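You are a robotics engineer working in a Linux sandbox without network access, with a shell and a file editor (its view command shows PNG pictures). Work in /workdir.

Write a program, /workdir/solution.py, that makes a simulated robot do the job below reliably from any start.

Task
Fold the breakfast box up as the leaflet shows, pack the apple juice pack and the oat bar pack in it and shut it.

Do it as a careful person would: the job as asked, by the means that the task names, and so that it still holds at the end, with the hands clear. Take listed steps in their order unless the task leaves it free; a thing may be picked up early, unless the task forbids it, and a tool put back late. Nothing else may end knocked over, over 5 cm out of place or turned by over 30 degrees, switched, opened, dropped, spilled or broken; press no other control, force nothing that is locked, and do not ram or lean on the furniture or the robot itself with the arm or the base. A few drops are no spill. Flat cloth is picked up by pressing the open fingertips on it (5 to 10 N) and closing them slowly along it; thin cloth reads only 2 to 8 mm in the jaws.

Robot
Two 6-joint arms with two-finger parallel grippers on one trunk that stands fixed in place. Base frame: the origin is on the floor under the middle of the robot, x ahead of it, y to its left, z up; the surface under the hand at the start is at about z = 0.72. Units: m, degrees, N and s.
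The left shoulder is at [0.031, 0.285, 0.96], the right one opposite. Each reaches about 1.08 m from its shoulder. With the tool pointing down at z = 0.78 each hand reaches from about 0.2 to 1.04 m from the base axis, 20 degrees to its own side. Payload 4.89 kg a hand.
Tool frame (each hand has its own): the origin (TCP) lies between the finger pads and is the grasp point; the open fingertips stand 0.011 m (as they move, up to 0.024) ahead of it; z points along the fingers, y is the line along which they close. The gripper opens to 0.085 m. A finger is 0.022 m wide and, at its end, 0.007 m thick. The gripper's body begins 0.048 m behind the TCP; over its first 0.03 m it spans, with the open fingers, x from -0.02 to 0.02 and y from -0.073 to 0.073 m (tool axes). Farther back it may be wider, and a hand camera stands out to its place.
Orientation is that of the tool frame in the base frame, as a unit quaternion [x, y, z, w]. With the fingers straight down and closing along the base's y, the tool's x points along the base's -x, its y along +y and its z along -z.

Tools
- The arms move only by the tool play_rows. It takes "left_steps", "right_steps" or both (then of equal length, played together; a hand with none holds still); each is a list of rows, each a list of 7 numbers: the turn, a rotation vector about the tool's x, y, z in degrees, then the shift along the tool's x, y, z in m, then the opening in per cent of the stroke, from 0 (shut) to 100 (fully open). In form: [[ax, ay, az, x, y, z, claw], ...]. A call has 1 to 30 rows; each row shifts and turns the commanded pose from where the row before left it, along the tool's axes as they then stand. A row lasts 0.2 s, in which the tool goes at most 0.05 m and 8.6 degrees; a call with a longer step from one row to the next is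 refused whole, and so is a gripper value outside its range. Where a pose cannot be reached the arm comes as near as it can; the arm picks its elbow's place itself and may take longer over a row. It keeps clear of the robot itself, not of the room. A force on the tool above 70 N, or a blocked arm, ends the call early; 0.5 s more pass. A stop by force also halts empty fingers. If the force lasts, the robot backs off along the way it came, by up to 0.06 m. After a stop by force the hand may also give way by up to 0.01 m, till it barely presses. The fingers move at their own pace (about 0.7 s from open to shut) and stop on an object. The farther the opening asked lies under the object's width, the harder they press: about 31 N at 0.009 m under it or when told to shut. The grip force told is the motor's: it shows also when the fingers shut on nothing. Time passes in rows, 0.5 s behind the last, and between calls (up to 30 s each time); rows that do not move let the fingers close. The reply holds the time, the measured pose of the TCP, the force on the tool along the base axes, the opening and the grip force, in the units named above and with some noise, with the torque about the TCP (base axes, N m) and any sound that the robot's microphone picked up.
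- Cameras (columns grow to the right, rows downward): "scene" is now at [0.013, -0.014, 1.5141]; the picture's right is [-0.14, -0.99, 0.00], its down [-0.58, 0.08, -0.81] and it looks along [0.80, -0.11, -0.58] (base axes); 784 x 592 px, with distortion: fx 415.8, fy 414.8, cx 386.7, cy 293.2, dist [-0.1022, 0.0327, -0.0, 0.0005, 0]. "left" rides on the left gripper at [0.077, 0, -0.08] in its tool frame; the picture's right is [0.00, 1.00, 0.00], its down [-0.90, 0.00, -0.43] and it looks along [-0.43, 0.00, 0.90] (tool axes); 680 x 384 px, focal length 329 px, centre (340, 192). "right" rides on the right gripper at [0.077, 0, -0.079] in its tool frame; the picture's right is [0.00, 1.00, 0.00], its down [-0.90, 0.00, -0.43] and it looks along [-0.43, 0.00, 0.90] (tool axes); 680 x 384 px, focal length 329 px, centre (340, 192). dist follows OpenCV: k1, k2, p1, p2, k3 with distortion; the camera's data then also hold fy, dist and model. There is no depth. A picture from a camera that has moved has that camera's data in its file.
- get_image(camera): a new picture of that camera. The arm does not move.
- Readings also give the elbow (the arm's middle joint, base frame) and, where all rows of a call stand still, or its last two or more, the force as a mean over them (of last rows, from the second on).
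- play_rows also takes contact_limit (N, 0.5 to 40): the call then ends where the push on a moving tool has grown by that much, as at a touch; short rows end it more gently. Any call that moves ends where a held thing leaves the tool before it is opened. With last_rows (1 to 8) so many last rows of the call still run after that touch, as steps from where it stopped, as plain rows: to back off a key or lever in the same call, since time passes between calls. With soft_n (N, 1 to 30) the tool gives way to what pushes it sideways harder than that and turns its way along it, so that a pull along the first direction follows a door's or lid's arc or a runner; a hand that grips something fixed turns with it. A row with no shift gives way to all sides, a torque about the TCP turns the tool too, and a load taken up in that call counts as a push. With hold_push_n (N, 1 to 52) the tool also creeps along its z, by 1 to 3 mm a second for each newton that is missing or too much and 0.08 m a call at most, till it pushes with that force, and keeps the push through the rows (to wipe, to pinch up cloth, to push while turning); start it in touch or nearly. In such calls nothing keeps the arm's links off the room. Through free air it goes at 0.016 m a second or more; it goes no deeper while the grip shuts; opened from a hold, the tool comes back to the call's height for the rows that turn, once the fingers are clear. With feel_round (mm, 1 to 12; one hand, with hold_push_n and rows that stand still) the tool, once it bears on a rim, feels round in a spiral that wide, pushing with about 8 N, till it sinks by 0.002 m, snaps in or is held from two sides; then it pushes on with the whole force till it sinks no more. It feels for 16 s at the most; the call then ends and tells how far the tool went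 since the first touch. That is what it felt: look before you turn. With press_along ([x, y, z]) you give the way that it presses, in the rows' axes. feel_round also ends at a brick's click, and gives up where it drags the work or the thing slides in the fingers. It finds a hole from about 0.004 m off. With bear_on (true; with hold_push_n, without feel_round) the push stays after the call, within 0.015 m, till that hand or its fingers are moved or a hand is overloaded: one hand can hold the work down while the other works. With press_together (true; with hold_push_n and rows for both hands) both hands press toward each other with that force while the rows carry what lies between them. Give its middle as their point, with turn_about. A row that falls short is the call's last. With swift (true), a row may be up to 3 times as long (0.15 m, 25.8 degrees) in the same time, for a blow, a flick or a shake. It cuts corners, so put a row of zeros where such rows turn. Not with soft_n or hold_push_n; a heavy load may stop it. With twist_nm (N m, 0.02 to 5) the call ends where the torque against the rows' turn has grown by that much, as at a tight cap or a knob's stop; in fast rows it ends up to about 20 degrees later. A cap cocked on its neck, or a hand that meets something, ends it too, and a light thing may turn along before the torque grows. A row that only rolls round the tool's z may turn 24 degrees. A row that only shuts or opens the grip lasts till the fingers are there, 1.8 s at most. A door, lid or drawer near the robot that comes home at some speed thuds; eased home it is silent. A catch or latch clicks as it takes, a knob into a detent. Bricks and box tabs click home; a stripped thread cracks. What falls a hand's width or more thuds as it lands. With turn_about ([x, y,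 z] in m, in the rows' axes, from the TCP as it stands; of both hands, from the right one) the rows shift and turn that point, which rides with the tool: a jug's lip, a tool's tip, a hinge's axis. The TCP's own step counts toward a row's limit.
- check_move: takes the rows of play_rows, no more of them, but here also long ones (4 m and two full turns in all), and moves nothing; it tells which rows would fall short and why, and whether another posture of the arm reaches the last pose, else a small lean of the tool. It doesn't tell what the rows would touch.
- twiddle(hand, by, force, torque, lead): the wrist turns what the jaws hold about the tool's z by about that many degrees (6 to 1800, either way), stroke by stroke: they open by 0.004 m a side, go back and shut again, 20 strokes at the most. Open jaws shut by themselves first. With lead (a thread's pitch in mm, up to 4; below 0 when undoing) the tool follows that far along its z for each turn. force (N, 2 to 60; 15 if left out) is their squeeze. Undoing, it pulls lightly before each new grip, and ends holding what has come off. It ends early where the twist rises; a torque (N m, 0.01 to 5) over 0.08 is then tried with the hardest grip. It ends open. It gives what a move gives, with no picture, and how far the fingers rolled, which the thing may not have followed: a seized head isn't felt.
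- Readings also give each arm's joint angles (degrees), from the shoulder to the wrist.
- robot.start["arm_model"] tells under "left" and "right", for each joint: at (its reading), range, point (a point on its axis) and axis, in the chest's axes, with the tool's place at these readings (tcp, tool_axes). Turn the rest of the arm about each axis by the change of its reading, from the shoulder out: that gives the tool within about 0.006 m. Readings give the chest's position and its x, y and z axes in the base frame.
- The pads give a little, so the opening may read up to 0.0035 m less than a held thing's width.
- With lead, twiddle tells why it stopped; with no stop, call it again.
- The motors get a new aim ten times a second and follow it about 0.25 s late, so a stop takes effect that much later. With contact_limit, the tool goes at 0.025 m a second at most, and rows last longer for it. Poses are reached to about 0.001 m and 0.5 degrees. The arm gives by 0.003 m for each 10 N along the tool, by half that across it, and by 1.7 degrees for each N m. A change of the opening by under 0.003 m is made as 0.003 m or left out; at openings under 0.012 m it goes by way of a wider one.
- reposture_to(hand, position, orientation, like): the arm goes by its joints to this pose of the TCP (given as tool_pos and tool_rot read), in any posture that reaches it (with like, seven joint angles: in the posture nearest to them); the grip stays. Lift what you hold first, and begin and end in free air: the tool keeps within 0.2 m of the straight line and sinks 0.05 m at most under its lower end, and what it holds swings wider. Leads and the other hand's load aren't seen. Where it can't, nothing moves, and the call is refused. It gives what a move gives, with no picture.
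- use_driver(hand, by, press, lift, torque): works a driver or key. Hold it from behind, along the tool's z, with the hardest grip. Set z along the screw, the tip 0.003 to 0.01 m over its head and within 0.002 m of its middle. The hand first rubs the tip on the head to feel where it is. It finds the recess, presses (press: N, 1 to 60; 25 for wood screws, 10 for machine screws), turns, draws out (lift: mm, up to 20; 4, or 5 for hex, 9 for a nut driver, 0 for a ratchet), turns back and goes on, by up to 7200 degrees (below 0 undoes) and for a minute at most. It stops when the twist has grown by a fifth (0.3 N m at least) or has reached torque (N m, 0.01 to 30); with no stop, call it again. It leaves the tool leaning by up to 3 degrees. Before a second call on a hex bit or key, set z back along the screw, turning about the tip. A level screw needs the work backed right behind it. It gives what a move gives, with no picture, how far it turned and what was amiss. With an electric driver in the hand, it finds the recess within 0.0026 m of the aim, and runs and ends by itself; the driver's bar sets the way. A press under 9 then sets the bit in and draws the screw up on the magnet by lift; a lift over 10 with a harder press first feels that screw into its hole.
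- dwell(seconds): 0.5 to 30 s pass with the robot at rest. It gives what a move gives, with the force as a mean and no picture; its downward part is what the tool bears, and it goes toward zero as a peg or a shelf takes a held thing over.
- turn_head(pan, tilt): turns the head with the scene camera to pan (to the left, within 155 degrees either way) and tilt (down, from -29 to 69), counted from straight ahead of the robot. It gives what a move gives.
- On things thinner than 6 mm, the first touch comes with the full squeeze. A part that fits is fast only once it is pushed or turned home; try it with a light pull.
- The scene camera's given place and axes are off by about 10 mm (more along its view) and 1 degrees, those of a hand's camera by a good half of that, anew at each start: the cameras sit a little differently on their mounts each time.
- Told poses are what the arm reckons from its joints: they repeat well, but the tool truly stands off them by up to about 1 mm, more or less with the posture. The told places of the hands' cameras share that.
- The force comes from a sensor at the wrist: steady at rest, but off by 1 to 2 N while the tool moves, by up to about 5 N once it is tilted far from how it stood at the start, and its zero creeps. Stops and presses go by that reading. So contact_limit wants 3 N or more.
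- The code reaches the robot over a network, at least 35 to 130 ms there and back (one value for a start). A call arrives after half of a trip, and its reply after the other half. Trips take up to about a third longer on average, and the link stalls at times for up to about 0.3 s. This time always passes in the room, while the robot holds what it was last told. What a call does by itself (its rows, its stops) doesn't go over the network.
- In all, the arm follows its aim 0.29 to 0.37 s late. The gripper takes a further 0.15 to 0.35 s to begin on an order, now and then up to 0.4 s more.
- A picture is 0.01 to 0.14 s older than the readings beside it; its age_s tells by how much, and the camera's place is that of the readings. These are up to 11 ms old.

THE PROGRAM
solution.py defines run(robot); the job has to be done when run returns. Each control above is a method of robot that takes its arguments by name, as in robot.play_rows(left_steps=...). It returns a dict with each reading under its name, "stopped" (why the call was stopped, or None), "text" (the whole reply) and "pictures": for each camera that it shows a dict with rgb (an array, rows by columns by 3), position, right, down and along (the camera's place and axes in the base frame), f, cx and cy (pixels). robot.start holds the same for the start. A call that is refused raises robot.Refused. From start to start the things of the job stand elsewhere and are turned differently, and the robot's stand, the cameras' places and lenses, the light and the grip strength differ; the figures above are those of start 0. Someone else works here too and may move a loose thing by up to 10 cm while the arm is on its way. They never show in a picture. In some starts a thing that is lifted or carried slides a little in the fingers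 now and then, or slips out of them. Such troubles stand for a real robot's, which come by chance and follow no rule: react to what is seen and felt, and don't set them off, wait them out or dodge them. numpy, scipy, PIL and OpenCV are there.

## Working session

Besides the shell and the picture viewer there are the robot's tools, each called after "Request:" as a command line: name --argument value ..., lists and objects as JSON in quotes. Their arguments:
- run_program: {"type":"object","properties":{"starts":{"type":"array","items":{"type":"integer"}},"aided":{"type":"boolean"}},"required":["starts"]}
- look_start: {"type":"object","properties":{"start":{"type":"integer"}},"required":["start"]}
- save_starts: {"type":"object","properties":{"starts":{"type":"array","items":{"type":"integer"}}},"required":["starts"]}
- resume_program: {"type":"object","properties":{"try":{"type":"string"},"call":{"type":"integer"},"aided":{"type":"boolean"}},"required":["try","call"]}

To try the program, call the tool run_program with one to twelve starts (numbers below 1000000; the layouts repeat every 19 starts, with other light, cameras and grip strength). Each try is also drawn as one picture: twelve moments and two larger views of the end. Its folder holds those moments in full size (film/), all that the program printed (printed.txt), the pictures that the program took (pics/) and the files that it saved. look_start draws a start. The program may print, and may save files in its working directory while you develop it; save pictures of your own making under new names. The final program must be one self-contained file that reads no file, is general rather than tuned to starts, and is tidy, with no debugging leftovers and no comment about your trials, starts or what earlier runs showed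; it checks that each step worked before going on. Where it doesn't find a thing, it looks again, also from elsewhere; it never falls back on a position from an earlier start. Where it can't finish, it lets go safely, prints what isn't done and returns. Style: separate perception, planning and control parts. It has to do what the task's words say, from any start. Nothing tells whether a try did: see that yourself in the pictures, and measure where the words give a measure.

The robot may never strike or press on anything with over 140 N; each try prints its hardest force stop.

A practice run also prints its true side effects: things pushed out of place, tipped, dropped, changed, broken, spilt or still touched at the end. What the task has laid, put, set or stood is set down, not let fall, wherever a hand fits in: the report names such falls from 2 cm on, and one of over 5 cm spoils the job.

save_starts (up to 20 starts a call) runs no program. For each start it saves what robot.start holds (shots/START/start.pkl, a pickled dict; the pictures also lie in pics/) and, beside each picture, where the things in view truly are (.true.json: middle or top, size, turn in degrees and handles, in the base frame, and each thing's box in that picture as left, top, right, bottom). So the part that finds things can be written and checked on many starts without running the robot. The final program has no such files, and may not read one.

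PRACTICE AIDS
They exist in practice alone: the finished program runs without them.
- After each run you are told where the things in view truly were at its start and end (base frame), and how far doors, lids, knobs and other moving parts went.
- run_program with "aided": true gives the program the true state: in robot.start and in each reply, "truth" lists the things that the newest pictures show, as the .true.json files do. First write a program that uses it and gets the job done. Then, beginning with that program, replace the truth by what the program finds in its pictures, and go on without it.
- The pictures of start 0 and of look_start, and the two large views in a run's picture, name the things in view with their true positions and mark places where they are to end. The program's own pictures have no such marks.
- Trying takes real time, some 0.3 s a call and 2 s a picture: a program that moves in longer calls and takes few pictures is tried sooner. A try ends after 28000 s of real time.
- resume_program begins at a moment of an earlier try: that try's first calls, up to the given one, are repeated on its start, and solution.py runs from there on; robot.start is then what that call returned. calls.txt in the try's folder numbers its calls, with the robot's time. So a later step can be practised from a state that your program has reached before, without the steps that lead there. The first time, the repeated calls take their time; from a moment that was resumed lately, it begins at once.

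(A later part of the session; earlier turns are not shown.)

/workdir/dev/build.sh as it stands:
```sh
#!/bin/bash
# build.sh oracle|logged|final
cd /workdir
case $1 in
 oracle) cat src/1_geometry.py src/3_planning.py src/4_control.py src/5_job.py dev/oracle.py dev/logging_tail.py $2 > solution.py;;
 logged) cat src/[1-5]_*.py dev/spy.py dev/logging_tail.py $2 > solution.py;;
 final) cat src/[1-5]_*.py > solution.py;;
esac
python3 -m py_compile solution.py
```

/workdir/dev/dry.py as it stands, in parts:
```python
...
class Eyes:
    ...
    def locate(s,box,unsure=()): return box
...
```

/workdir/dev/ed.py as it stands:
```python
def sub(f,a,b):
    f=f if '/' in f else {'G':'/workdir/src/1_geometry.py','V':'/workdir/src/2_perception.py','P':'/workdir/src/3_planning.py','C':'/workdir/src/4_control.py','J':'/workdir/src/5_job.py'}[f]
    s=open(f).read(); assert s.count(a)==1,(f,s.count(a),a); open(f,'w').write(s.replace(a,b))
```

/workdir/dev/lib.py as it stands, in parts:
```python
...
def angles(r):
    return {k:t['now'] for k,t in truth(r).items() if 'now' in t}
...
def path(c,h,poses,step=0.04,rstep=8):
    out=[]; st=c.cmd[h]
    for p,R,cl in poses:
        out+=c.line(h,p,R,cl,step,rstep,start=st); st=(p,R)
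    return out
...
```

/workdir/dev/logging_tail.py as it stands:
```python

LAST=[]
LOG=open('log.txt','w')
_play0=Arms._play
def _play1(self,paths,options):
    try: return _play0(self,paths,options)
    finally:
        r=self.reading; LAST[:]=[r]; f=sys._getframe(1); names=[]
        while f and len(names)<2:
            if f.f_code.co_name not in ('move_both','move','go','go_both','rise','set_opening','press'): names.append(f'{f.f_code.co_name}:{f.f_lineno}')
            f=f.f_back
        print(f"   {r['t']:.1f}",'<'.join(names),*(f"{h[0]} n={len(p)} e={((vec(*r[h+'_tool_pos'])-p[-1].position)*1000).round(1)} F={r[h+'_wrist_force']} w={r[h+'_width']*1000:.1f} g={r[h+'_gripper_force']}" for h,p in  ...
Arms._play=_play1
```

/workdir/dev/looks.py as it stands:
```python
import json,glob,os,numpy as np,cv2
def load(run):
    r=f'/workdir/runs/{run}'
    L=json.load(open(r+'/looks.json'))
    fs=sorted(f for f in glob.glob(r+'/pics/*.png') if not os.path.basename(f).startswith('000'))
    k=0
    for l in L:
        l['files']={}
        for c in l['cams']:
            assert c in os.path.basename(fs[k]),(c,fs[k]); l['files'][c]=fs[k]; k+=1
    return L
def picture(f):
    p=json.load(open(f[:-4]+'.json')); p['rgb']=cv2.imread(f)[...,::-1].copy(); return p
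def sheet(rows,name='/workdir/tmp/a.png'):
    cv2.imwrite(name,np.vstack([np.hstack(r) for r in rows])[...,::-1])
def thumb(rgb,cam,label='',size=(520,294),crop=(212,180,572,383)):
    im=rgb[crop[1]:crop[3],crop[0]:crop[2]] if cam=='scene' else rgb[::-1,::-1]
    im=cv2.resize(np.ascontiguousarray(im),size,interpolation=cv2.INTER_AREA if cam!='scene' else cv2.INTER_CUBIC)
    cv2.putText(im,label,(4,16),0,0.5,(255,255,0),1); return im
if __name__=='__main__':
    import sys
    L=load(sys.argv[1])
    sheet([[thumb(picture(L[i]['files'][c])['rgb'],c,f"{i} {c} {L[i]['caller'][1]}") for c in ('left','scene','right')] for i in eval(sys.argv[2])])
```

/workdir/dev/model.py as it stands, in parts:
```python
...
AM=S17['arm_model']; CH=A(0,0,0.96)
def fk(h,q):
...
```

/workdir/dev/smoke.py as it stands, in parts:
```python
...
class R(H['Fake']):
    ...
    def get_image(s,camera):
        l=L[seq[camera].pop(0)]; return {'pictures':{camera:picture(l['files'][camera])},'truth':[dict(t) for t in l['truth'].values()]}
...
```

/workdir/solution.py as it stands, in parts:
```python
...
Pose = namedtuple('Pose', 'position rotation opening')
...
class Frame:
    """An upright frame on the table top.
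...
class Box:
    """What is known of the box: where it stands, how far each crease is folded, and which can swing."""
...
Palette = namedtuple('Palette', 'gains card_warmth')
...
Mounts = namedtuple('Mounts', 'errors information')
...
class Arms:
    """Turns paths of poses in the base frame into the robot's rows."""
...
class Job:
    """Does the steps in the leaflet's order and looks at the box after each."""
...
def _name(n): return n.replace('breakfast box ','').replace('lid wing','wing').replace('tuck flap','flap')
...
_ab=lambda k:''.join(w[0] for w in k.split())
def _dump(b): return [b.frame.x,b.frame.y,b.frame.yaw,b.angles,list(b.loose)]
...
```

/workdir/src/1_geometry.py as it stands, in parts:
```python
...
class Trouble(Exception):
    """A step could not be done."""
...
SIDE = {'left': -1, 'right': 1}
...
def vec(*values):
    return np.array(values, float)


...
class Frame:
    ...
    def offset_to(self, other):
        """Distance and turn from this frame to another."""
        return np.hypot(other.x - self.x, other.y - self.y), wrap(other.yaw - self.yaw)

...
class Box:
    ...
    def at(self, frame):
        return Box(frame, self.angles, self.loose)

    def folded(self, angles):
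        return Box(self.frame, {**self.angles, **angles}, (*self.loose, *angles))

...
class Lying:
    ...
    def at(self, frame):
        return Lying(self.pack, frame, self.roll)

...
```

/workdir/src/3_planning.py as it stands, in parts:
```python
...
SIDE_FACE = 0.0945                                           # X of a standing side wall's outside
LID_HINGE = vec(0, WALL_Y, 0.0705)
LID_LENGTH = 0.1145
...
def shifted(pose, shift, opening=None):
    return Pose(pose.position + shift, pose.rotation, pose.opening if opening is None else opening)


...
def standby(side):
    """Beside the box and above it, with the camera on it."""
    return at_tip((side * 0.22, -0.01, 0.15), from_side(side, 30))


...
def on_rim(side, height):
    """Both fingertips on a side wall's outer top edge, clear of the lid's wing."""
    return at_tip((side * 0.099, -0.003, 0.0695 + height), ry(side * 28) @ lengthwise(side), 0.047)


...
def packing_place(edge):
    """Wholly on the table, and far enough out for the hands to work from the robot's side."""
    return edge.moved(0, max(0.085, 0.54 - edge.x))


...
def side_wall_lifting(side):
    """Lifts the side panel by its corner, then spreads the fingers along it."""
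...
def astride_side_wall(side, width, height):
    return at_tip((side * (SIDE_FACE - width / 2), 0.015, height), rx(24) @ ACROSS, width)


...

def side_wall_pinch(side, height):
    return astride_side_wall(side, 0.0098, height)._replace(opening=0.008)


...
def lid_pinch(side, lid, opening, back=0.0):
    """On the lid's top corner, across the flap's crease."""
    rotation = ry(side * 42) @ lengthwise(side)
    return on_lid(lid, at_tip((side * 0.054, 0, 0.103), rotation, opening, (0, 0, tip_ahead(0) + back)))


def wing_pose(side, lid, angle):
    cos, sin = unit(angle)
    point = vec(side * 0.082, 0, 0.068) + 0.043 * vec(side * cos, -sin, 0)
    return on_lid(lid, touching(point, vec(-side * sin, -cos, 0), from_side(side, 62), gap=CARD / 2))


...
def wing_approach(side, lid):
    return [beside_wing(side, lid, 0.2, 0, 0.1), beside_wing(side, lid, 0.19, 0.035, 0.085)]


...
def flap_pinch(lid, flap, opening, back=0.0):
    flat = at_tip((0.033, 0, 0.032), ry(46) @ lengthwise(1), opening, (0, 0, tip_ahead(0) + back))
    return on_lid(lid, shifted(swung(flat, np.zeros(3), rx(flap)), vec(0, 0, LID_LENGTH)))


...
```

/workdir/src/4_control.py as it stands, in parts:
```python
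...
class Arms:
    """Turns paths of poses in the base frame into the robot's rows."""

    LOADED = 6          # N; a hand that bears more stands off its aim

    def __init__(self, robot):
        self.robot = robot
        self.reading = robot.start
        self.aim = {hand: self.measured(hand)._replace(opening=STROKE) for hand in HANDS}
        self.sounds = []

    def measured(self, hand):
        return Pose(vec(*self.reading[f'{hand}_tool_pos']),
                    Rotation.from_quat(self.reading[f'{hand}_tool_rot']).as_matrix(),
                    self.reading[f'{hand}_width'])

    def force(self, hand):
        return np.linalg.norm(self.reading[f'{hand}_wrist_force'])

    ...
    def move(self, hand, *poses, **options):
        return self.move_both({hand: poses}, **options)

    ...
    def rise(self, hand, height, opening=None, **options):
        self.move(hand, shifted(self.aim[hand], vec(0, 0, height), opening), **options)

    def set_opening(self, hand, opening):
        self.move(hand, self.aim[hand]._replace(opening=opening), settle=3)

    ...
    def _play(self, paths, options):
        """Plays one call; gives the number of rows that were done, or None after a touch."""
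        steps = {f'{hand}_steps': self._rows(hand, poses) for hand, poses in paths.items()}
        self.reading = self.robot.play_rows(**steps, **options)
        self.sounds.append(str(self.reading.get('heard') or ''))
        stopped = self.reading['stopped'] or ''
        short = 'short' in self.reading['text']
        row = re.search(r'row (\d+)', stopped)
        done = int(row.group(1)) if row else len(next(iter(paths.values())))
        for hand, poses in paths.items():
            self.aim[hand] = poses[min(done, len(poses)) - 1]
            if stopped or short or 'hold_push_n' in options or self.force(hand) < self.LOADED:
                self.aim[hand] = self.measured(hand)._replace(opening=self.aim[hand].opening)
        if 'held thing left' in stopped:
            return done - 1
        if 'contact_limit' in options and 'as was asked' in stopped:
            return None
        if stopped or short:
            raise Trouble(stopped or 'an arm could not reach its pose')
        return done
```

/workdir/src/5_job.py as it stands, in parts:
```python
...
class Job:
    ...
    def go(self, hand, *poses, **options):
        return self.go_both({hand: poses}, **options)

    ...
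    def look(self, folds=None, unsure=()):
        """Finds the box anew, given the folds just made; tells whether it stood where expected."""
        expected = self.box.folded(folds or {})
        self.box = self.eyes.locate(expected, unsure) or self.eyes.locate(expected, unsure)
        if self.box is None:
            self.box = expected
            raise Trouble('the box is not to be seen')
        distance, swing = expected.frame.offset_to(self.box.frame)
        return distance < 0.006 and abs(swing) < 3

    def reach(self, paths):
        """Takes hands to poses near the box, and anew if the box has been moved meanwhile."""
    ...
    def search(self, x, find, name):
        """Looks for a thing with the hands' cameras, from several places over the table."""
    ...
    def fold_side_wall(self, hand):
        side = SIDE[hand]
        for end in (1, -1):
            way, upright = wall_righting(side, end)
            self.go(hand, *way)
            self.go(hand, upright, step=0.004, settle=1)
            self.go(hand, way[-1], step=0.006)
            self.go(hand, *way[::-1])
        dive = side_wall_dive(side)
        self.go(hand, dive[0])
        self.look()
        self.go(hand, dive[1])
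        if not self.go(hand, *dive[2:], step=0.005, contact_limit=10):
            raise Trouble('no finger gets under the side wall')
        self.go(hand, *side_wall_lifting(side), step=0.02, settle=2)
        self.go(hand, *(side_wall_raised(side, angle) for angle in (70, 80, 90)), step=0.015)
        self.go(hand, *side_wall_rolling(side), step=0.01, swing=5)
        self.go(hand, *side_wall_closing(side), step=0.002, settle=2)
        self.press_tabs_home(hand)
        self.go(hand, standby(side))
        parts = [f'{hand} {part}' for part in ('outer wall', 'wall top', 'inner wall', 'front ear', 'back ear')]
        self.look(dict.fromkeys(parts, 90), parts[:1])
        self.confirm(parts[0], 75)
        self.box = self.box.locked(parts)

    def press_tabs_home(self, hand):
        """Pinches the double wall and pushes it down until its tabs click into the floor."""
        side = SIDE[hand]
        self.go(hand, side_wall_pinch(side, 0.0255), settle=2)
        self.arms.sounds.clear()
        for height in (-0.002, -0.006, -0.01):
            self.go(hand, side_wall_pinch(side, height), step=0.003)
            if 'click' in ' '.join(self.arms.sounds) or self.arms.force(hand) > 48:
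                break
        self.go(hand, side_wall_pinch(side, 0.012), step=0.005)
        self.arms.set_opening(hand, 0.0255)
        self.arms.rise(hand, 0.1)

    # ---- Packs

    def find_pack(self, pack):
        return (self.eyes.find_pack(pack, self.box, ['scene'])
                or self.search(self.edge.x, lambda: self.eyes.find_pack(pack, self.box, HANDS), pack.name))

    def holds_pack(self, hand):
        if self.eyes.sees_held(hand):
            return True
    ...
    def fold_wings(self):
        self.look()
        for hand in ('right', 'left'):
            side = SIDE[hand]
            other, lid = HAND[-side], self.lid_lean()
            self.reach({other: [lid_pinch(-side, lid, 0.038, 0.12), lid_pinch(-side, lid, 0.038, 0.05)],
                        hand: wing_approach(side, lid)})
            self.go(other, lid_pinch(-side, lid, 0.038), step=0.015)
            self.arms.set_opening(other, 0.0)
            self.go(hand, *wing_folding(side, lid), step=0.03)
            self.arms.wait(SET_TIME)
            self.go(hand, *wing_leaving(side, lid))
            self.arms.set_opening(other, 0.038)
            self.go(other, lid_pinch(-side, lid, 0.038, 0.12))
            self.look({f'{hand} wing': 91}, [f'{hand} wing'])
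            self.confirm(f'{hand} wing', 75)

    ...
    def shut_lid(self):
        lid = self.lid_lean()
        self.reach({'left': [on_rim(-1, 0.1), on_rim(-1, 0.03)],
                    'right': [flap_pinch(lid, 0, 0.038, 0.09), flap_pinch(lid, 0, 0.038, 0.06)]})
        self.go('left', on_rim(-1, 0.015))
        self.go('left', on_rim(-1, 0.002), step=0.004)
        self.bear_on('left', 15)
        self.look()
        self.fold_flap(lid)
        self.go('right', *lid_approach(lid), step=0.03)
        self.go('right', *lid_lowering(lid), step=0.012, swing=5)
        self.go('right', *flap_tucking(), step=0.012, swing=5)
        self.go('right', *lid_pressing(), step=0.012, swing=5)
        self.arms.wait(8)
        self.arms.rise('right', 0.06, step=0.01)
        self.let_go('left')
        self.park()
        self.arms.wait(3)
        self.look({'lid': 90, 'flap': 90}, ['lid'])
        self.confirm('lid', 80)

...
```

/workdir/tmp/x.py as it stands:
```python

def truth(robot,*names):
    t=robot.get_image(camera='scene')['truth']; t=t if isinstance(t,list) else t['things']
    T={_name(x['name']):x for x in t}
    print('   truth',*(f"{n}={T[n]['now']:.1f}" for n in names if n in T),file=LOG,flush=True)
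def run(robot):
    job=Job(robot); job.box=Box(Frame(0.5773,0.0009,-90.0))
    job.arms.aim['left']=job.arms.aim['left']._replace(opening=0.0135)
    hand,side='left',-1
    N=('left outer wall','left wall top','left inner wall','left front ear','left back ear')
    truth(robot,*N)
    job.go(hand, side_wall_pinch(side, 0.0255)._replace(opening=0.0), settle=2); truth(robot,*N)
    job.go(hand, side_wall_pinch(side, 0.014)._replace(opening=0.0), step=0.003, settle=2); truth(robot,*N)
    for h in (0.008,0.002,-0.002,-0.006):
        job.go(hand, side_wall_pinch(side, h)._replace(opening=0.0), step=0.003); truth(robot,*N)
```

```bash
cd /workdir && cat dev/dry.py; cat dev/model.py; cat dev/smoke.py
```

```text
import sys,json,glob,pickle; sys.path.insert(0,'/workdir/dev')
import model as M, numpy as np
src=''.join(open(f'/workdir/src/{n}.py').read() for n in ('1_geometry','3_planning','4_control','5_job'))
exec(compile(src,'sol','exec'))
class Fake:
    class Refused(Exception): pass
    def __init__(s,n):
        s.start=pickle.load(open(f'/workdir/shots/{n}/start.pkl','rb')); s.r={k:v for k,v in s.start.items() if k!='pictures'}
        s.T={}
        for f in glob.glob(f'/workdir/shots/{n}/pics/*.true.json'): s.T.update({t['name']:t for t in json.load(open(f))['things']})
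        s.q={h:s.start[h+'_joint angles'] for h in HANDS}; s.t=0; s.bad={}; s.lim={h:[np.array(s.q[h])]*2 for h in HANDS}; s.trace=[]
    def pose(s,h): return vec(*s.r[h+'_tool_pos']),Rotation.from_quat(s.r[h+'_tool_rot']).as_matrix(),s.r[h+'_width']/.00085
    def where(s):
        f=sys._getframe(2)
        while f.f_code.co_name in ('_play','move_both','move','go','go_both','rise','set_opening','press','reach','let_go','<listcomp>'): f=f.f_back
        return f'{f.f_code.co_name}:{f.f_lineno}'
    def play_rows(s,**k):
        s.r=dict(s.r); w=s.where(); n=len(k.get('left_steps') or k['right_steps']); assert n<=30
        for i in range(n):
            for h in HANDS:
                if h+'_steps' in k:
                    row=k[h+'_steps'][i]; p,R,_=s.pose(h); assert np.linalg.norm(row[:3])<8.6 and np.linalg.norm(row[3:6])<.05
                    p=p+R@row[3:6]; R=R@Rotation.from_rotvec(row[:3],degrees=True).as_matrix()
                    s.r[h+'_tool_pos']=p; s.r[h+'_tool_rot']=Rotation.from_matrix(R).as_quat(); s.r[h+'_width']=row[6]*.00085
                    s.r[h+'_wrist_force']=[0,0,k.get('hold_push_n',0)]; s.r[h+'_gripper_force']=4
                    if FULL and (i%2==0 or i==n-1):
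                        s.q[h],e=M.ik(h,p,R,s.q[h]); s.lim[h]=[np.minimum(s.lim[h][0],s.q[h]),np.maximum(s.lim[h][1],s.q[h])]
                        if e>1e-3: s.bad[(w,h)]=(round(e,4),s.q[h].round())
            s.trace.append((w,s.pose('left'),s.pose('right'),JOB.box))
        s.t+=n*.2+.7; s.r.update(stopped=None,text='',heard='click'); return s.r
    def dwell(s,seconds): s.t+=seconds; return s.r
class Eyes:
    def __init__(s,r): s.r=r; s.T=r.T
    def find_blank(s): t=s.T['breakfast box']; return Box(Frame(*t['centre'][:2],t['yaw']))
    def locate(s,box,unsure=()): return box
    calibrate=locate
    def find_edge(s):
        K=s.T; return Frame(K['green hopper']['centre'][0]-0.19 if 'green hopper' in K else K['hopper lid']['centre'][0]-0.085 if 'hopper lid' in K else EDGE[N],0,-90)
    def find_clutter(s,*a): return cKDTree([[0,0,0]])
    def memorise(s,*a): pass
    def sees_held(s,g): return True
    def find_pack(s,pack,box,cams): t=s.T[pack.name]; return Lying(pack,Frame(*t['centre'][:2],t['yaw']))
EDGE={12:.45,18:.40}
_sd=Job.set_down
def sd(s,grip,frame,point,*a):
    _sd(s,grip,frame,point,*a); n=grip.lying.pack.name
    if point[2]==0: print('   aside',n,s.eyes.T[n]['centre'],'->',round(frame.x,3),round(frame.y,3))
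    s.eyes.T[n].update(centre=frame.to_base(point),yaw=frame.yaw)
Job.set_down=sd
_bp=bar_pusher
def bar_pusher(y,h):
    if y>0 and h<0.02: JOB.eyes.T[BAR.name].update(centre=JOB.box.frame.to_base((0,0.032,0)))
    return _bp(y,h)
_i=Job.__init__
def init(s,r):
    global JOB; JOB=s; _i(s,r)
Job.__init__=init
FULL=len(sys.argv)>2
for N in eval(sys.argv[1]):
    r=Fake(N); print('layout',N); run(r); print('   t',round(r.t))
    for k,v in r.bad.items(): print('   reach',k,v)
    if FULL and sys.argv[2]=='2':
        print(r.lim); hh={}
        for w,L,R,b in r.trace[::2]:
            if np.linalg.norm(L[0]-R[0])<0.3: hh[w]=min(hh.get(w,999),M.hh(L,R))
        print({k:v for k,v in hh.items() if v<25})
import numpy as np, pickle, cv2
from scipy.spatial.transform import Rotation as Rot
from lib import *
S17=pickle.load(open('/workdir/shots/17/start.pkl','rb'))
AM=S17['arm_model']; CH=A(0,0,0.96)
def fk(h,q):
    m=AM[h]; R=np.eye(3); t=np.zeros(3); pts=[]; axs=[]
    for i in range(7):
        p=A(*m['point'][i]); a=A(*m['axis'][i])
        pts.append(R@p+t+CH); axs.append(R@a)
        if i==2: continue
        Q=Rot.from_rotvec(a/np.linalg.norm(a)*np.radians(q[i]-m['at'][i])).as_matrix()
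        t=t+R@(p-Q@p); R=R@Q
    return R@A(*m['tcp'])+t+CH, R@np.array(m['tool_axes']).T, np.array(pts), np.array(axs)
def ik(h,p,R,q):
    q=np.array(q,float); rng=np.array(AM[h]['range'])
    for it in range(60):
        P,Q,pts,axs=fk(h,q)
        e=np.r_[p-P,0.3*Rot.from_matrix(R@Q.T).as_rotvec()]
        if np.linalg.norm(e)<1e-4: break
        J=np.vstack([np.cross(axs,P-pts).T,0.3*axs.T])
        d=J.T@np.linalg.solve(J@J.T+1e-4*np.eye(6),e)
        d*=min(1,0.2/np.abs(d).max())
        q=np.clip(q+np.degrees(d),rng[:,0],rng[:,1])
    return q,np.linalg.norm(e)
def mir(P): return [(-x,y) for x,y in P][::-1]
EAR=[(90,62),(140,62),(144,65.5),(144,109.5),(119,123.3),(90,125.3)]
WING=[(82,130),(92,131.5),(102,135),(112,142),(122,152),(133,167),(142.5,181),(142.5,214),(82,235)]
rect=lambda a,b,c,d:[(a,c),(b,c),(b,d),(a,d)]
PAN={'floor':(None,None,None,rect(-93.2,93.2,-59,59)),
 'fw':('floor',(0,-59),(-1,0),rect(-90,90,-127.3,-59)),
 'bw':('floor',(0,59),(1,0),rect(-90,90,59,128)),
 'l':('bw',(0,128),(1,0),rect(-82,82,128,242.5)),
 'tf':('l',(0,242.5),(1,0),[(-78,242.5),(78,242.5),(78,290),(66,304),(-66,304),(-78,290)])}
for s,n in ((1,'r'),(-1,'l')):
    m=(lambda P:P) if s>0 else mir
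    PAN[n+'fe']=('fw',(89.9*s,0),(0,-s),m([(x,-y) for x,y in EAR]))
    PAN[n+'be']=('bw',(89.9*s,0),(0,-s),m(EAR))
    PAN[n+'ow']=('floor',(93.2*s,0),(0,-s),m(rect(93.2,162.3,-60.2,60.2)))
    PAN[n+'wt']=(n+'ow',(162.3*s,0),(0,-s),m(rect(162.3,169.1,-57,57)))
    PAN[n+'iw']=(n+'wt',(169.1*s,0),(0,-s),m([(169.1,-56.5),(234,-53),(234,53),(169.1,56.5)]))
    PAN[n+'lw']=('l',(82*s,0),(0,-s),m(WING))
def frames(ang):
    F={}
    for k,(par,piv,ax,_) in PAN.items():
        if par is None: F[k]=(np.eye(3),A(0,0,0.0015)); continue
        R,t=F[par]; Q=Rot.from_rotvec(A(*ax,0)*np.radians(ang.get(k,0))).as_matrix(); p=A(*piv,0)/1000
        F[k]=(R@Q,t+R@(p-Q@p))
    return F
def cbox(x,y,z,d=3):
    g=[np.linspace(a,b,max(2,int(abs(b-a)/d)+1)) for a,b in (x,y,z)]
    P=np.stack(np.meshgrid(*g,indexing='ij'),-1); m=np.ones(P.shape[:3],bool); m[1:-1,1:-1,1:-1]=False
    return P[m]
def tip(claw): w=claw/100; return 0.0237-0.013*w**2.5
def cyl(c,a,r,l0,l1,d=10):
    a=A(*a); u=np.cross(a,[0.3,0.5,0.8]); u/=np.linalg.norm(u); v=np.cross(a,u)
    th=np.linspace(0,2*np.pi,int(6.3*r/d)); L=np.linspace(l0,l1,int(abs(l1-l0)/d)+2)
    return (A(*c)+L[:,None,None]*a+r*(np.cos(th)[:,None]*u+np.sin(th)[:,None]*v)).reshape(-1,3)
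def gripper(claw):
    w=85*claw/100/2; T=tip(claw)*1000; out=62+11*claw/100; P={}
    for s,n in ((1,'+'),(-1,'-')):
        P['pad'+n]=cbox((-11,11),(s*w,s*(w+6.5)),(T-37.5,T),2)
        P['fing'+n]=cbox((-9,9),(s*(w+6.5),s*(w+13)),(T-45,T-6.5))
        L=[]
        for t in np.linspace(0,1,12):
            z=(T-43)*(1-t)-65*t; y=(w+15)*(1-t)+out*t; yi=(w+1)*(1-t)+10*t
            xx=13.5 if z>-35 else 17.5 if z>-60 else 20
            L.append(cbox((-xx,xx),(s*yi,s*y),(z,z-0.1),5))
        P['link'+n]=np.vstack(L)
    P['palm']=np.vstack([cbox((-20,20),(-out,out),(-85,-65),6),cbox((-20,20),(-35,35),(-103,-50),6),cyl((0,0,0),(0,0,1),37.5,-200,-103)])
    P['cam']=np.vstack([cbox((65,98),(-16,16),(-117,-85),6),cbox((37,65),(-12,12),(-125,-110),6),cbox((-55,-35),(-18,18),(-122,-85),6)])
    P['wrist']=cyl((0,0,0),(0,0,1),42,-300,-200)
    return {k:v/1000 for k,v in P.items()}
def pdist(P,poly):
    a=np.array(poly,float)/1000; b=np.roll(a,-1,0); d=b-a; q=P[:,None,:2]-a
    t=np.clip((q*d).sum(-1)/(d*d).sum(-1),0,1); D=np.linalg.norm(q-t[...,None]*d,axis=-1).min(1)
    cr=d[:,0]*q[...,1]-d[:,1]*q[...,0]; ins=(cr>=0).all(1)|(cr<=0).all(1)
    return np.hypot(np.where(ins,0,D),np.maximum(abs(P[:,2])-0.0015,0))
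def clear(ang,p,R,claw,lim=8,edge=-0.038):
    F=frames(ang); out=[]
    for g,P in gripper(claw).items():
        W=P@R.T+p
        for k,(Q,t) in F.items():
            d=pdist((W-t)@Q,PAN[k][3]).min()*1000
            if d<lim: out.append((round(d),g,k))
        d=np.hypot(np.maximum(W[:,2],0),np.maximum(edge-W[:,1],0)).min()*1000
        if d<lim: out.append((round(d),g,'table'))
    return ' '.join(f'{g}/{k}:{d}' for d,g,k in sorted(out))
def draw(ang,hands,views=((0,0),(90,0),(0,90),(35,30)),sc=900,size=400,c=(0.03,0.04,0.09)):
    F=frames(ang); ims=[]
    for az,el in views:
        V=rx(el)@rz(-az); im=np.full((size,size,3),255,np.uint8); items=[]
        pr=lambda P:((np.atleast_2d(P)-c)@V.T)
        px=lambda P:np.c_[size/2+P[:,0]*sc,size/2-P[:,2]*sc].astype(np.int32)
        cv2.polylines(im,[px(pr(np.array([(-.3,-.038,0),(.3,-.038,0),(.3,.35,0),(-.3,.35,0)])))],True,(150,150,150))
        for k,(Q,t) in F.items():
            P=pr(np.c_[np.array(PAN[k][3])/1000,np.zeros(len(PAN[k][3]))]@Q.T+t); o=im.copy()
            cv2.fillPoly(o,[px(P)],(120,180,220)); im=cv2.addWeighted(im,.7,o,.3,0); cv2.polylines(im,[px(P)],True,(0,60,120))
        for (p,R,claw),col in zip(hands,((200,0,0),(0,0,200))):
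            for u,v in px(pr(np.vstack(list(gripper(claw).values()))@R.T+p)):
                if 0<=u<size and 0<=v<size: im[v,u]=col
        ims.append(im)
    return np.hstack(ims)
def at(pt,R,claw=0,tool=None):
    return A(*pt)-R@A(*(tool if tool is not None else (0,0,tip(claw)))),R,claw
def reach(h,poses,B,q=None):
    q=AM[h]['at'] if q is None else q; p0,R0,_,_=fk(h,q); res=[]
    for p,R,_ in poses:
        p=B.o+B.R@p; R=B.R@R; w=Rot.from_matrix(R0.T@R).as_rotvec(); n=int(np.linalg.norm(w)/0.2+np.linalg.norm(p-p0)/0.08)+1; worst=0
        for t in np.arange(1,n+1)/n:
            q,e=ik(h,p0+(p-p0)*t,R0@Rot.from_rotvec(w*t).as_matrix(),q); worst=max(worst,e)
        p0,R0=p,R; res.append((q.copy(),worst))
    return res
if __name__=='__main__':
    print(AM['left']['point'],AM['left']['range'])
    s=pickle.load(open('/workdir/shots/13/start.pkl','rb'))
    for h in ('left','right'):
        p,R,pts,ax=fk(h,s[h+'_joint angles']); print(p,s[h+'_tool_pos'],R.round(2).tolist(),pts[3],s[h+'_elbow'])
    q,e=ik('right',A(0.885,-0.0036,0.8236),rz(-90)@ori([0,0,-1],[0,-1,0]),AM['right']['at']); print(q,e)
from scipy.spatial import cKDTree
def hh(a,b):
    X=np.vstack(list(gripper(a[2]).values()))@a[1].T+a[0]; Y=np.vstack(list(gripper(b[2]).values()))@b[1].T+b[0]
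    return round(cKDTree(X).query(Y)[0].min()*1000)
def review(items,B=Box((0.487,0),-90),pic=True,**kw):
    ims=[]
    for ang,L,R in items:
        print(ang,'\n   L',clear(ang,*L,lim=6),'\n   R',clear(ang,*R,lim=6),'| hh',hh(L,R))
        if pic: ims.append(draw(ang,[L,R],**kw))
    for k,h in ((1,'left'),(2,'right')):
        for x in (0.487,0.60):
            r=reach(h,[i[k] for i in items],Box((x,0),-90))
            print(h,x,' '.join(('!' if e>1e-3 else '')+str(q[[0,1,3,4,5,6]].round().astype(int).tolist()).replace(' ','') for q,e in r))
    if pic: cv2.imwrite('/workdir/tmp/a.png',np.vstack(ims))
"""Runs solution.py's first steps on a fake robot with taped pictures."""
import sys,os; sys.path.insert(0,'/workdir/dev'); os.chdir('/workdir/tmp')
from looks import *
import pickle
from scipy.spatial.transform import Rotation
d=open('/workdir/dev/dry.py').read(); G={}; exec(compile(open('/workdir/solution.py').read(),'solution.py','exec'),G)
H=dict(G,FULL=False,json=json,glob=glob,pickle=pickle,sys=sys,JOB=type('J',(),{'box':None})); exec(d[d.index('class Fake'):d.index('class Eyes')],H)
L=load('057_start21'); seq={'scene':[0,1,2,3,5,5,5]+[5]*99,'left':[1,2,3,3]+[3]*99,'right':[1,2,3,3]+[3]*99}
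class R(H['Fake']):
    def turn_head(s,**k): pass
    def get_image(s,camera):
        l=L[seq[camera].pop(0)]; return {'pictures':{camera:picture(l['files'][camera])},'truth':[dict(t) for t in l['truth'].values()]}
G['run'](R(21))
```

```bash
cd /workdir/dev && python3 - <<'E'
import model as M
print(M.AM['left']['range']); print(M.AM['left']['point'])
E
python3 - <<'E'
import sys; sys.path.insert(0,'/workdir/dev')
from ed import sub
sub('/workdir/dev/dry.py',"if e>1e-3: s.bad","rng=np.array(M.AM[h]['range']); mg=np.minimum(s.q[h]-rng[:,0],rng[:,1]-s.q[h]); mg[2]=99; j=mg.argmin()\n                        if mg[j]<s.marg.get((w,h),(18,))[0]: s.marg[(w,h)]=(round(mg[j]),int(j))\n                        if e>1e-3: s.bad")
sub('/workdir/dev/dry.py',"s.t=0; s.bad={};","s.t=0; s.bad={}; s.marg={};")
sub('/workdir/dev/dry.py',"    for k,v in r.bad.items()","    if r.marg: print('   margins',*(f'{w}/{h[0]}:{m}(j{j})' for (w,h),(m,j) in r.marg.items()))\n    for k,v in r.bad.items()")
E
time python3 dry.py "[13,18]" 1
```

```text
[[-170.0, 170.0], [-95.0, 112.0], [0.0, 0.0], [2.0, 164.0], [-66.0, 273.0], [-170.0, 170.0], [-175.0, 175.0]]
[[0.06, 0.42, 0.0], [0.0879, 0.2849, 0.0], [0.0879, 0.2849, 0.0], [0.1704, 0.4356, 0.4102], [0.5204, 0.5079, 0.2492], [0.5461, 0.3836, 0.2492], [0.644, 0.4039, 0.1493]]
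layout 13
The box is folded, packed and shut.
   t 455
layout 18
The box is folded, packed and shut.
   t 461
   margins fold_front_wall:1080/r:11(j3) fold_ear_pair:1096/r:11(j3) fold_ear_pair:1096/l:11(j3) fold_side_wall:1119/l:8(j3) fold_side_wall:1120/l:13(j3) fold_side_wall:1121/l:13(j3) fold_side_wall:1122/l:10(j3) fold_side_wall:1124/l:10(j3) fold_side_wall:1126/l:11(j3) fold_side_wall:1127/l:11(j3) fold_side_wall:1129/l:9(j3) fold_side_wall:1119/r:8(j3) fold_side_wall:1120/r:13(j3) fold_side_wall:1121/r:13(j3) fold_side_wall:1122/r:10(j3) fold_side_wall:1124/r:10(j3) fold_side_wall:1126/r:11(j3) fold_side_wall:1127/r:11(j3) fold_side_wall:1129/r:9(j3)
real	0m3.674s
user	0m3.673s
sys	0m0.104s
```

```bash
cd /workdir/dev && python3 - <<'E'
import sys; sys.path.insert(0,'/workdir/dev')
from ed import sub
sub('/workdir/dev/dry.py',"mg[2]=99; j=mg.argmin()","mg[2]=99; mg[3]=min(164-s.q[h][3],(s.q[h][3]-2)-35); j=mg.argmin()")
import model as M, numpy as np
for a in (2,10,20,30,40,50,60):
    q=np.array(M.AM['left']['at'],float); q[3]=a; p,R,pts,ax=M.fk('left',q); print(a,np.linalg.norm(pts[4]-pts[1]).round(4),end='; ')
E
python3 dry.py "[13,10]" 1; cat ../runs/059_start32/log.txt | grep -n "slide\|shove" | tail -5 | cut -c1-200
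```

```text
2 0.8273; 10 0.8244; 20 0.8152; 30 0.8; 40 0.7789; 50 0.7521; 60 0.7197; layout 13
The box is folded, packed and shut.
   t 455
   margins fold_back_wall:1038/r:5(j3) straddle:1188/r:-13(j3) squeeze:1198/r:-2(j3) squeeze:1199/r:-2(j3) pick_up:1171/r:-2(j3) pick_up:1172/r:-3(j3) put_in_box:1232/r:-1(j3) straddle:1188/l:3(j3) squeeze:1198/l:12(j3) squeeze:1199/l:12(j3) pick_up:1171/l:12(j3) pick_up:1172/l:11(j3) put_in_box:1232/l:8(j3) fold_wings:1263/l:-5(j3) fold_wings:1265/l:10(j3) fold_wings:1266/l:15(j3) fold_wings:1270/l:15(j3) fold_wings:1271/l:-7(j3) fold_wings:1263/r:-4(j3) fold_wings:1265/r:10(j3) fold_wings:1266/r:15(j3) fold_wings:1270/r:15(j3) fold_wings:1271/r:-7(j3) shut_lid:1280/r:-10(j3) fold_flap:1301/r:1(j3) fold_flap:1302/r:8(j3) fold_flap:1303/r:17(j3) shut_lid:1287/r:-12(j3) shut_lid:1288/r:-1(j3)
layout 10
   aside oat bar pack [0.674, -0.266, 0.729] -> 0.673 -0.337
The box is folded, packed and shut.
   t 474
   margins fold_back_wall:1038/r:5(j3) fold_wings:1263/l:-5(j3) fold_wings:1265/l:10(j3) fold_wings:1266/l:15(j3) fold_wings:1270/l:15(j3) fold_wings:1271/l:-7(j3) fold_wings:1263/r:-4(j3) fold_wings:1265/r:10(j3) fold_wings:1266/r:15(j3) fold_wings:1270/r:15(j3) fold_wings:1271/r:-7(j3) shut_lid:1280/r:-10(j3) fold_flap:1301/r:1(j3) fold_flap:1302/r:8(j3) fold_flap:1303/r:17(j3) shut_lid:1287/r:-12(j3) shut_lid:1288/r:-1(j3)
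167:   369.8 slide:1440<shove:1469 l n=1 e=[-0.2  0.2 -0.3] F=[-0.1, -0.5, -0.2] w=51.1 g=0.0  
168:   371.4 slide:1441<shove:1469 l n=4 e=[-0.1 -0.5  3. ] F=[-2.2, 0.2, 6.9] w=51.4 g=0.6  
169:   373.6 slide:1443<shove:1469 l n=7 e=[-0.7 -0.1  3. ] F=[-3.9, -0.4, 8.5] w=52.2 g=2.1  
170:   374.8 slide:1445<shove:1469 l n=2 e=[-0.1 -0.3  0.4] F=[-0.2, 0.2, -0.2] w=51.1 g=0.0  
171:375 #31 locate slide 0.6326 -0.0011 -90.9 err -1.4 -1.1 0.1 l=-33/-33
```

```bash
cd /workdir/dev && python3 - <<'E'
from ed import sub
# control
sub('C',"        self.sounds = []\n","        self.clicks = 0\n")
sub('C',"""    LOADED = 6          # N; a hand that bears more stands off its aim
""","""    LOADED = 6          # N; a hand that bears more stands off its aim
    LEEWAY = 0.025      # an arm may fall this much short of a pose on its way
""")
sub('C',"""        self.sounds.append(str(self.reading.get('heard') or ''))
        stopped = self.reading['stopped'] or ''
        short = 'short' in self.reading['text']
        row = re.search(r'row (\\d+)', stopped)
""","""        self.clicks += str(self.reading.get('heard')).count('click')
        stopped = self.reading['stopped'] or ''
        short = re.search(r'row (\\d+).*short by ([\\d.]+) m', self.reading['text'])
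        row = re.search(r'row (\\d+)', stopped) or short
""")
sub('C',"""        if stopped or short:
            raise Trouble(stopped or 'an arm could not reach its pose')
""","""        if stopped or short and float(short.group(2)) > self.LEEWAY:
            raise Trouble(stopped or 'an arm could not reach its pose')
""")
sub('C',"""    def set_opening(self, hand, opening):""","""    def relax(self, hand):
        \"\"\"Takes the load off a hand without moving it.\"\"\"
        self.move(hand, self.measured(hand)._replace(opening=self.aim[hand].opening), step=0.005)

    def set_opening(self, hand, opening):""")
# job
sub('J',"""        self.box = self.eyes.locate(expected, unsure) or self.eyes.locate(expected, unsure)
        if self.box is None:
            self.box = expected
            raise Trouble('the box is not to be seen')
        distance, swing = expected.frame.offset_to(self.box.frame)
""","""        found = self.eyes.locate(expected, unsure) or self.eyes.locate(expected, unsure)
        if found is None:
            raise Trouble('the box is not to be seen')
        self.box = expected.at(found.frame).folded({crease: found.angles[crease] for crease in folds or {}})
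        distance, swing = expected.frame.offset_to(found.frame)
""")
sub('J',"""        self.go(hand, *side_wall_lifting(side), step=0.02, settle=2)
""","""        self.arms.clicks = 0
        self.go(hand, *side_wall_lifting(side), step=0.02, settle=2)
""")
sub('J',"""        self.press_tabs_home(hand)
        self.go(hand, standby(side))
""","""        self.press_tabs_home(hand)
        self.arms.rise(hand, 0.1)
        self.go(hand, standby(side))
""")
a=open('/workdir/src/5_job.py').read(); i=a.index("    def press_tabs_home"); j=a.index("    # ---- Packs")
sub('J',a[i:j],'''    def press_tabs_home(self, hand):
        """Pinches the double wall shut and pushes it down until its tabs click into the floor."""
        side = SIDE[hand]
        for first, height in ((0.008, 0.0255), (0.0, 0.016), (0.0, 0.016)):
            for opening in np.arange(first, -0.001, -0.004):
                self.go(hand, side_wall_pinch(side, height, opening), step=0.004, settle=2)
                if self.arms.measured(hand).opening < DOUBLE_WALL + 0.0003:
                    break
            for _ in range(9):
                lack = (38 if self.arms.clicks else 50) - self.arms.force(hand)
                if lack < 4:
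                    break
                self.arms.rise(hand, -0.0003 * lack, step=0.003)
            self.arms.relax(hand)
            self.arms.set_opening(hand, 0.0255)
            if self.arms.clicks:
                return
        raise Trouble(f'the tabs of the {hand} wall do not click home')

''')
sub('P',"""def side_wall_pinch(side, height):
    return astride_side_wall(side, 0.0098, height)._replace(opening=0.008)""","""def side_wall_pinch(side, height, opening):
    return astride_side_wall(side, DOUBLE_WALL, height)._replace(opening=opening)""")
sub('P',"LID_HINGE = vec","DOUBLE_WALL = 0.0098                                         # thickness of a finished side wall\nLID_HINGE = vec")
# reach margins
sub('P',"max(0.085, 0.54 - edge.x)","max(0.078, 0.54 - edge.x)")
sub('P',"def wing_pose(side","""def beside(pose, side):
    return shifted(pose, vec(side * 0.05, 0, 0))


def wing_pose(side""")
sub('J',"""            self.reach({other: [lid_pinch(-side, lid, 0.038, 0.12), lid_pinch(-side, lid, 0.038, 0.05)],
                        hand: wing_approach(side, lid)})
""","""            ready = lid_pinch(-side, lid, 0.038, 0.05)
            self.reach({other: [beside(ready, -side), ready], hand: wing_approach(side, lid)})
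""")
sub('J',"""            self.go(other, lid_pinch(-side, lid, 0.038, 0.12))
            self.look({f'{hand} wing': 91}, [f'{hand} wing'])""","""            self.go(other, ready, beside(ready, -side))
            self.look({f'{hand} wing': 91, 'lid': lid}, [f'{hand} wing'])""")
sub('J',"""        self.reach({'left': [on_rim(-1, 0.1), on_rim(-1, 0.03)],
                    'right': [flap_pinch(lid, 0, 0.038, 0.09), flap_pinch(lid, 0, 0.038, 0.06)]})
""","""        ready = flap_pinch(lid, 0, 0.038, 0.06)
        self.reach({'left': [on_rim(-1, 0.1), on_rim(-1, 0.03)], 'right': [beside(ready, 1), ready]})
""")
E
sed -i "s/heard='click'/heard='click, click'/" dry.py; python3 dry.py "[13,18]" 2
```

```text
layout 13
The box is folded, packed and shut.
   t 476
   margins fold_back_wall:1048/r:5(j3) straddle:1206/r:-13(j3) squeeze:1216/r:-2(j3) squeeze:1217/r:-2(j3) pick_up:1189/r:-2(j3) pick_up:1190/r:-3(j3) put_in_box:1250/r:-1(j3) straddle:1206/l:3(j3) squeeze:1216/l:12(j3) squeeze:1217/l:12(j3) pick_up:1189/l:12(j3) pick_up:1190/l:11(j3) put_in_box:1250/l:8(j3) fold_wings:1282/l:10(j3) fold_wings:1283/l:12(j3) fold_wings:1284/l:17(j3) fold_wings:1288/l:17(j3) fold_wings:1289/l:11(j3) fold_wings:1282/r:10(j3) fold_wings:1283/r:12(j3) fold_wings:1284/r:17(j3) fold_wings:1288/r:17(j3) fold_wings:1289/r:11(j3) shut_lid:1299/r:1(j3) fold_flap:1319/r:4(j3) fold_flap:1320/r:10(j3) shut_lid:1305/r:-8(j3) shut_lid:1306/r:2(j3)
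{'left': [array([-25.7372, -10.0415,   0.    ,  39.9298,  62.6029,  27.8501, -92.2929]), array([ 33.8023,  63.0948,   0.    , 137.9693, 187.6024, 103.0794,  31.4513])], 'right': [array([-42.9   , -17.0256,   0.    ,  24.0681,  52.1201,  27.8437, -92.4351]), array([ 39.0737,  71.4822,   0.    , 140.1233, 215.508 , 104.5414,  37.8246])]}
{'fold_back_wall:1046': 24, 'overfold:1081': 19, 'fold_back_wall:1048': 21, 'fold_side_wall:1142': 14, 'fold_side_wall:1143': 18}
layout 18
The box is folded, packed and shut.
   t 482
   margins fold_front_wall:1090/r:11(j3) fold_ear_pair:1106/r:11(j3) fold_ear_pair:1106/l:11(j3) fold_side_wall:1129/l:8(j3) fold_side_wall:1130/l:13(j3) fold_side_wall:1131/l:13(j3) fold_side_wall:1132/l:10(j3) fold_side_wall:1134/l:10(j3) fold_side_wall:1136/l:11(j3) fold_side_wall:1137/l:11(j3) fold_side_wall:1140/l:9(j3) fold_side_wall:1129/r:8(j3) fold_side_wall:1130/r:13(j3) fold_side_wall:1131/r:13(j3) fold_side_wall:1132/r:10(j3) fold_side_wall:1134/r:10(j3) fold_side_wall:1136/r:11(j3) fold_side_wall:1137/r:11(j3) fold_side_wall:1140/r:9(j3)
{'left': [array([-38.7364, -10.7077,   0.    ,  71.5284,  72.5172,  27.8288, -92.5685]), array([ 44.0813,  48.3834,   0.    , 156.0751, 201.0139, 106.4382,  41.5003])], 'right': [array([ -38.7283,  -16.2071,    0.    ,   59.9425,   67.6688,   27.822 , -108.5757]), array([ 48.6296,  49.1918,   0.    , 156.0746, 225.2207, 109.6577,  46.2732])]}
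{'fold_back_wall:1046': 24, 'overfold:1081': 19, 'fold_back_wall:1048': 21, 'fold_side_wall:1142': 14, 'fold_side_wall:1143': 18}
```

```bash
cd /workdir/dev && cat >> logging_tail.py <<'E'
import pickle
STATES=open('states.pkl','wb'); JOBS=[]
_j0=Job.__init__
def _j1(s,r): JOBS[:]=[s]; _j0(s,r)
Job.__init__=_j1
_play2=Arms._play
def _play3(self,paths,options):
    j=JOBS[0]; e=j.eyes
    pickle.dump(dict(t=self.reading['t'],box=j.box and _dump(j.box),edge=j.edge and [j.edge.x,j.edge.y,j.edge.yaw],holder=j.holder,aim={h:tuple(p) for h,p in self.aim.items()},clicks=self.clicks,mounts=tuple(e.mounts),palettes={c:tuple(p) for c,p in e.palettes.items()}),STATES); STATES.flush()
    return _play2(self,paths,options)
Arms._play=_play3
def restore(robot,blob):
    import base64
    s=pickle.loads(base64.b64decode(blob)); j=Job(robot); b=s['box']
    j.box=Box(Frame(*b[:3]),b[3],b[4]); j.edge=Frame(*s['edge']); j.holder=s['holder']; j.arms.aim={h:Pose(*p) for h,p in s['aim'].items()}; j.arms.clicks=s['clicks']
    j.eyes.mounts=Mounts(*s['mounts']); j.eyes.palettes={c:Palette(*p) for c,p in s['palettes'].items()}
    return j
def truth(robot,*names):
    t=robot.get_image(camera='scene').get('truth') or []; t=t if isinstance(t,list) else t['things']
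    T={_name(x['name']):x for x in t}
    print('   truth',*(f"{_ab(n)}={T[n]['now']:.1f}" if 'now' in T[n] else f"{n[:5]}={T[n]['centre']} {T[n]['yaw']}" for n in names or T if n in T),file=LOG,flush=True)
E
cat > resume.py <<'E'
"""resume.py RUN TIME < code : builds solution.py that restores the job at the play_rows/dwell call ending at TIME; prints the call number."""
import sys,pickle,base64,subprocess,textwrap
run,t=sys.argv[1],float(sys.argv[2]); S=[]
f=open(f'/workdir/runs/{run}/states.pkl','rb')
while True:
    try: S.append(pickle.load(f))
    except EOFError: break
s=min(S,key=lambda s:abs(s['t']-t))
calls=[l.split() for l in open(f'/workdir/runs/{run}/calls.txt')]
c=min((c for c in calls if c[3] in('play_rows','dwell')),key=lambda c:abs(float(c[1])-s['t']))
code=sys.stdin.read(); pre,_,code=code.rpartition('#---\n')
open('/workdir/tmp/x.py','w').write(f"\n{pre}\ndef run(robot):\n    job=restore(robot,{base64.b64encode(pickle.dumps(s))!r})\n"+textwrap.indent(code,'    '))
subprocess.run(['bash','/workdir/dev/build.sh','logged','/workdir/tmp/x.py']); print('call',*c,s['t'])
E
cd .. && bash dev/build.sh logged && python3 dev/smoke.py 2>&1 | tail -3
```

```text
Gave up while folding the back wall: the blank does not come to the table's edge.
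Not done: folding the back wall, folding the front wall, folding the ears in, folding the side walls, packing the oat bar, packing the apple juice, folding the wings of the lid, shutting the lid.
```

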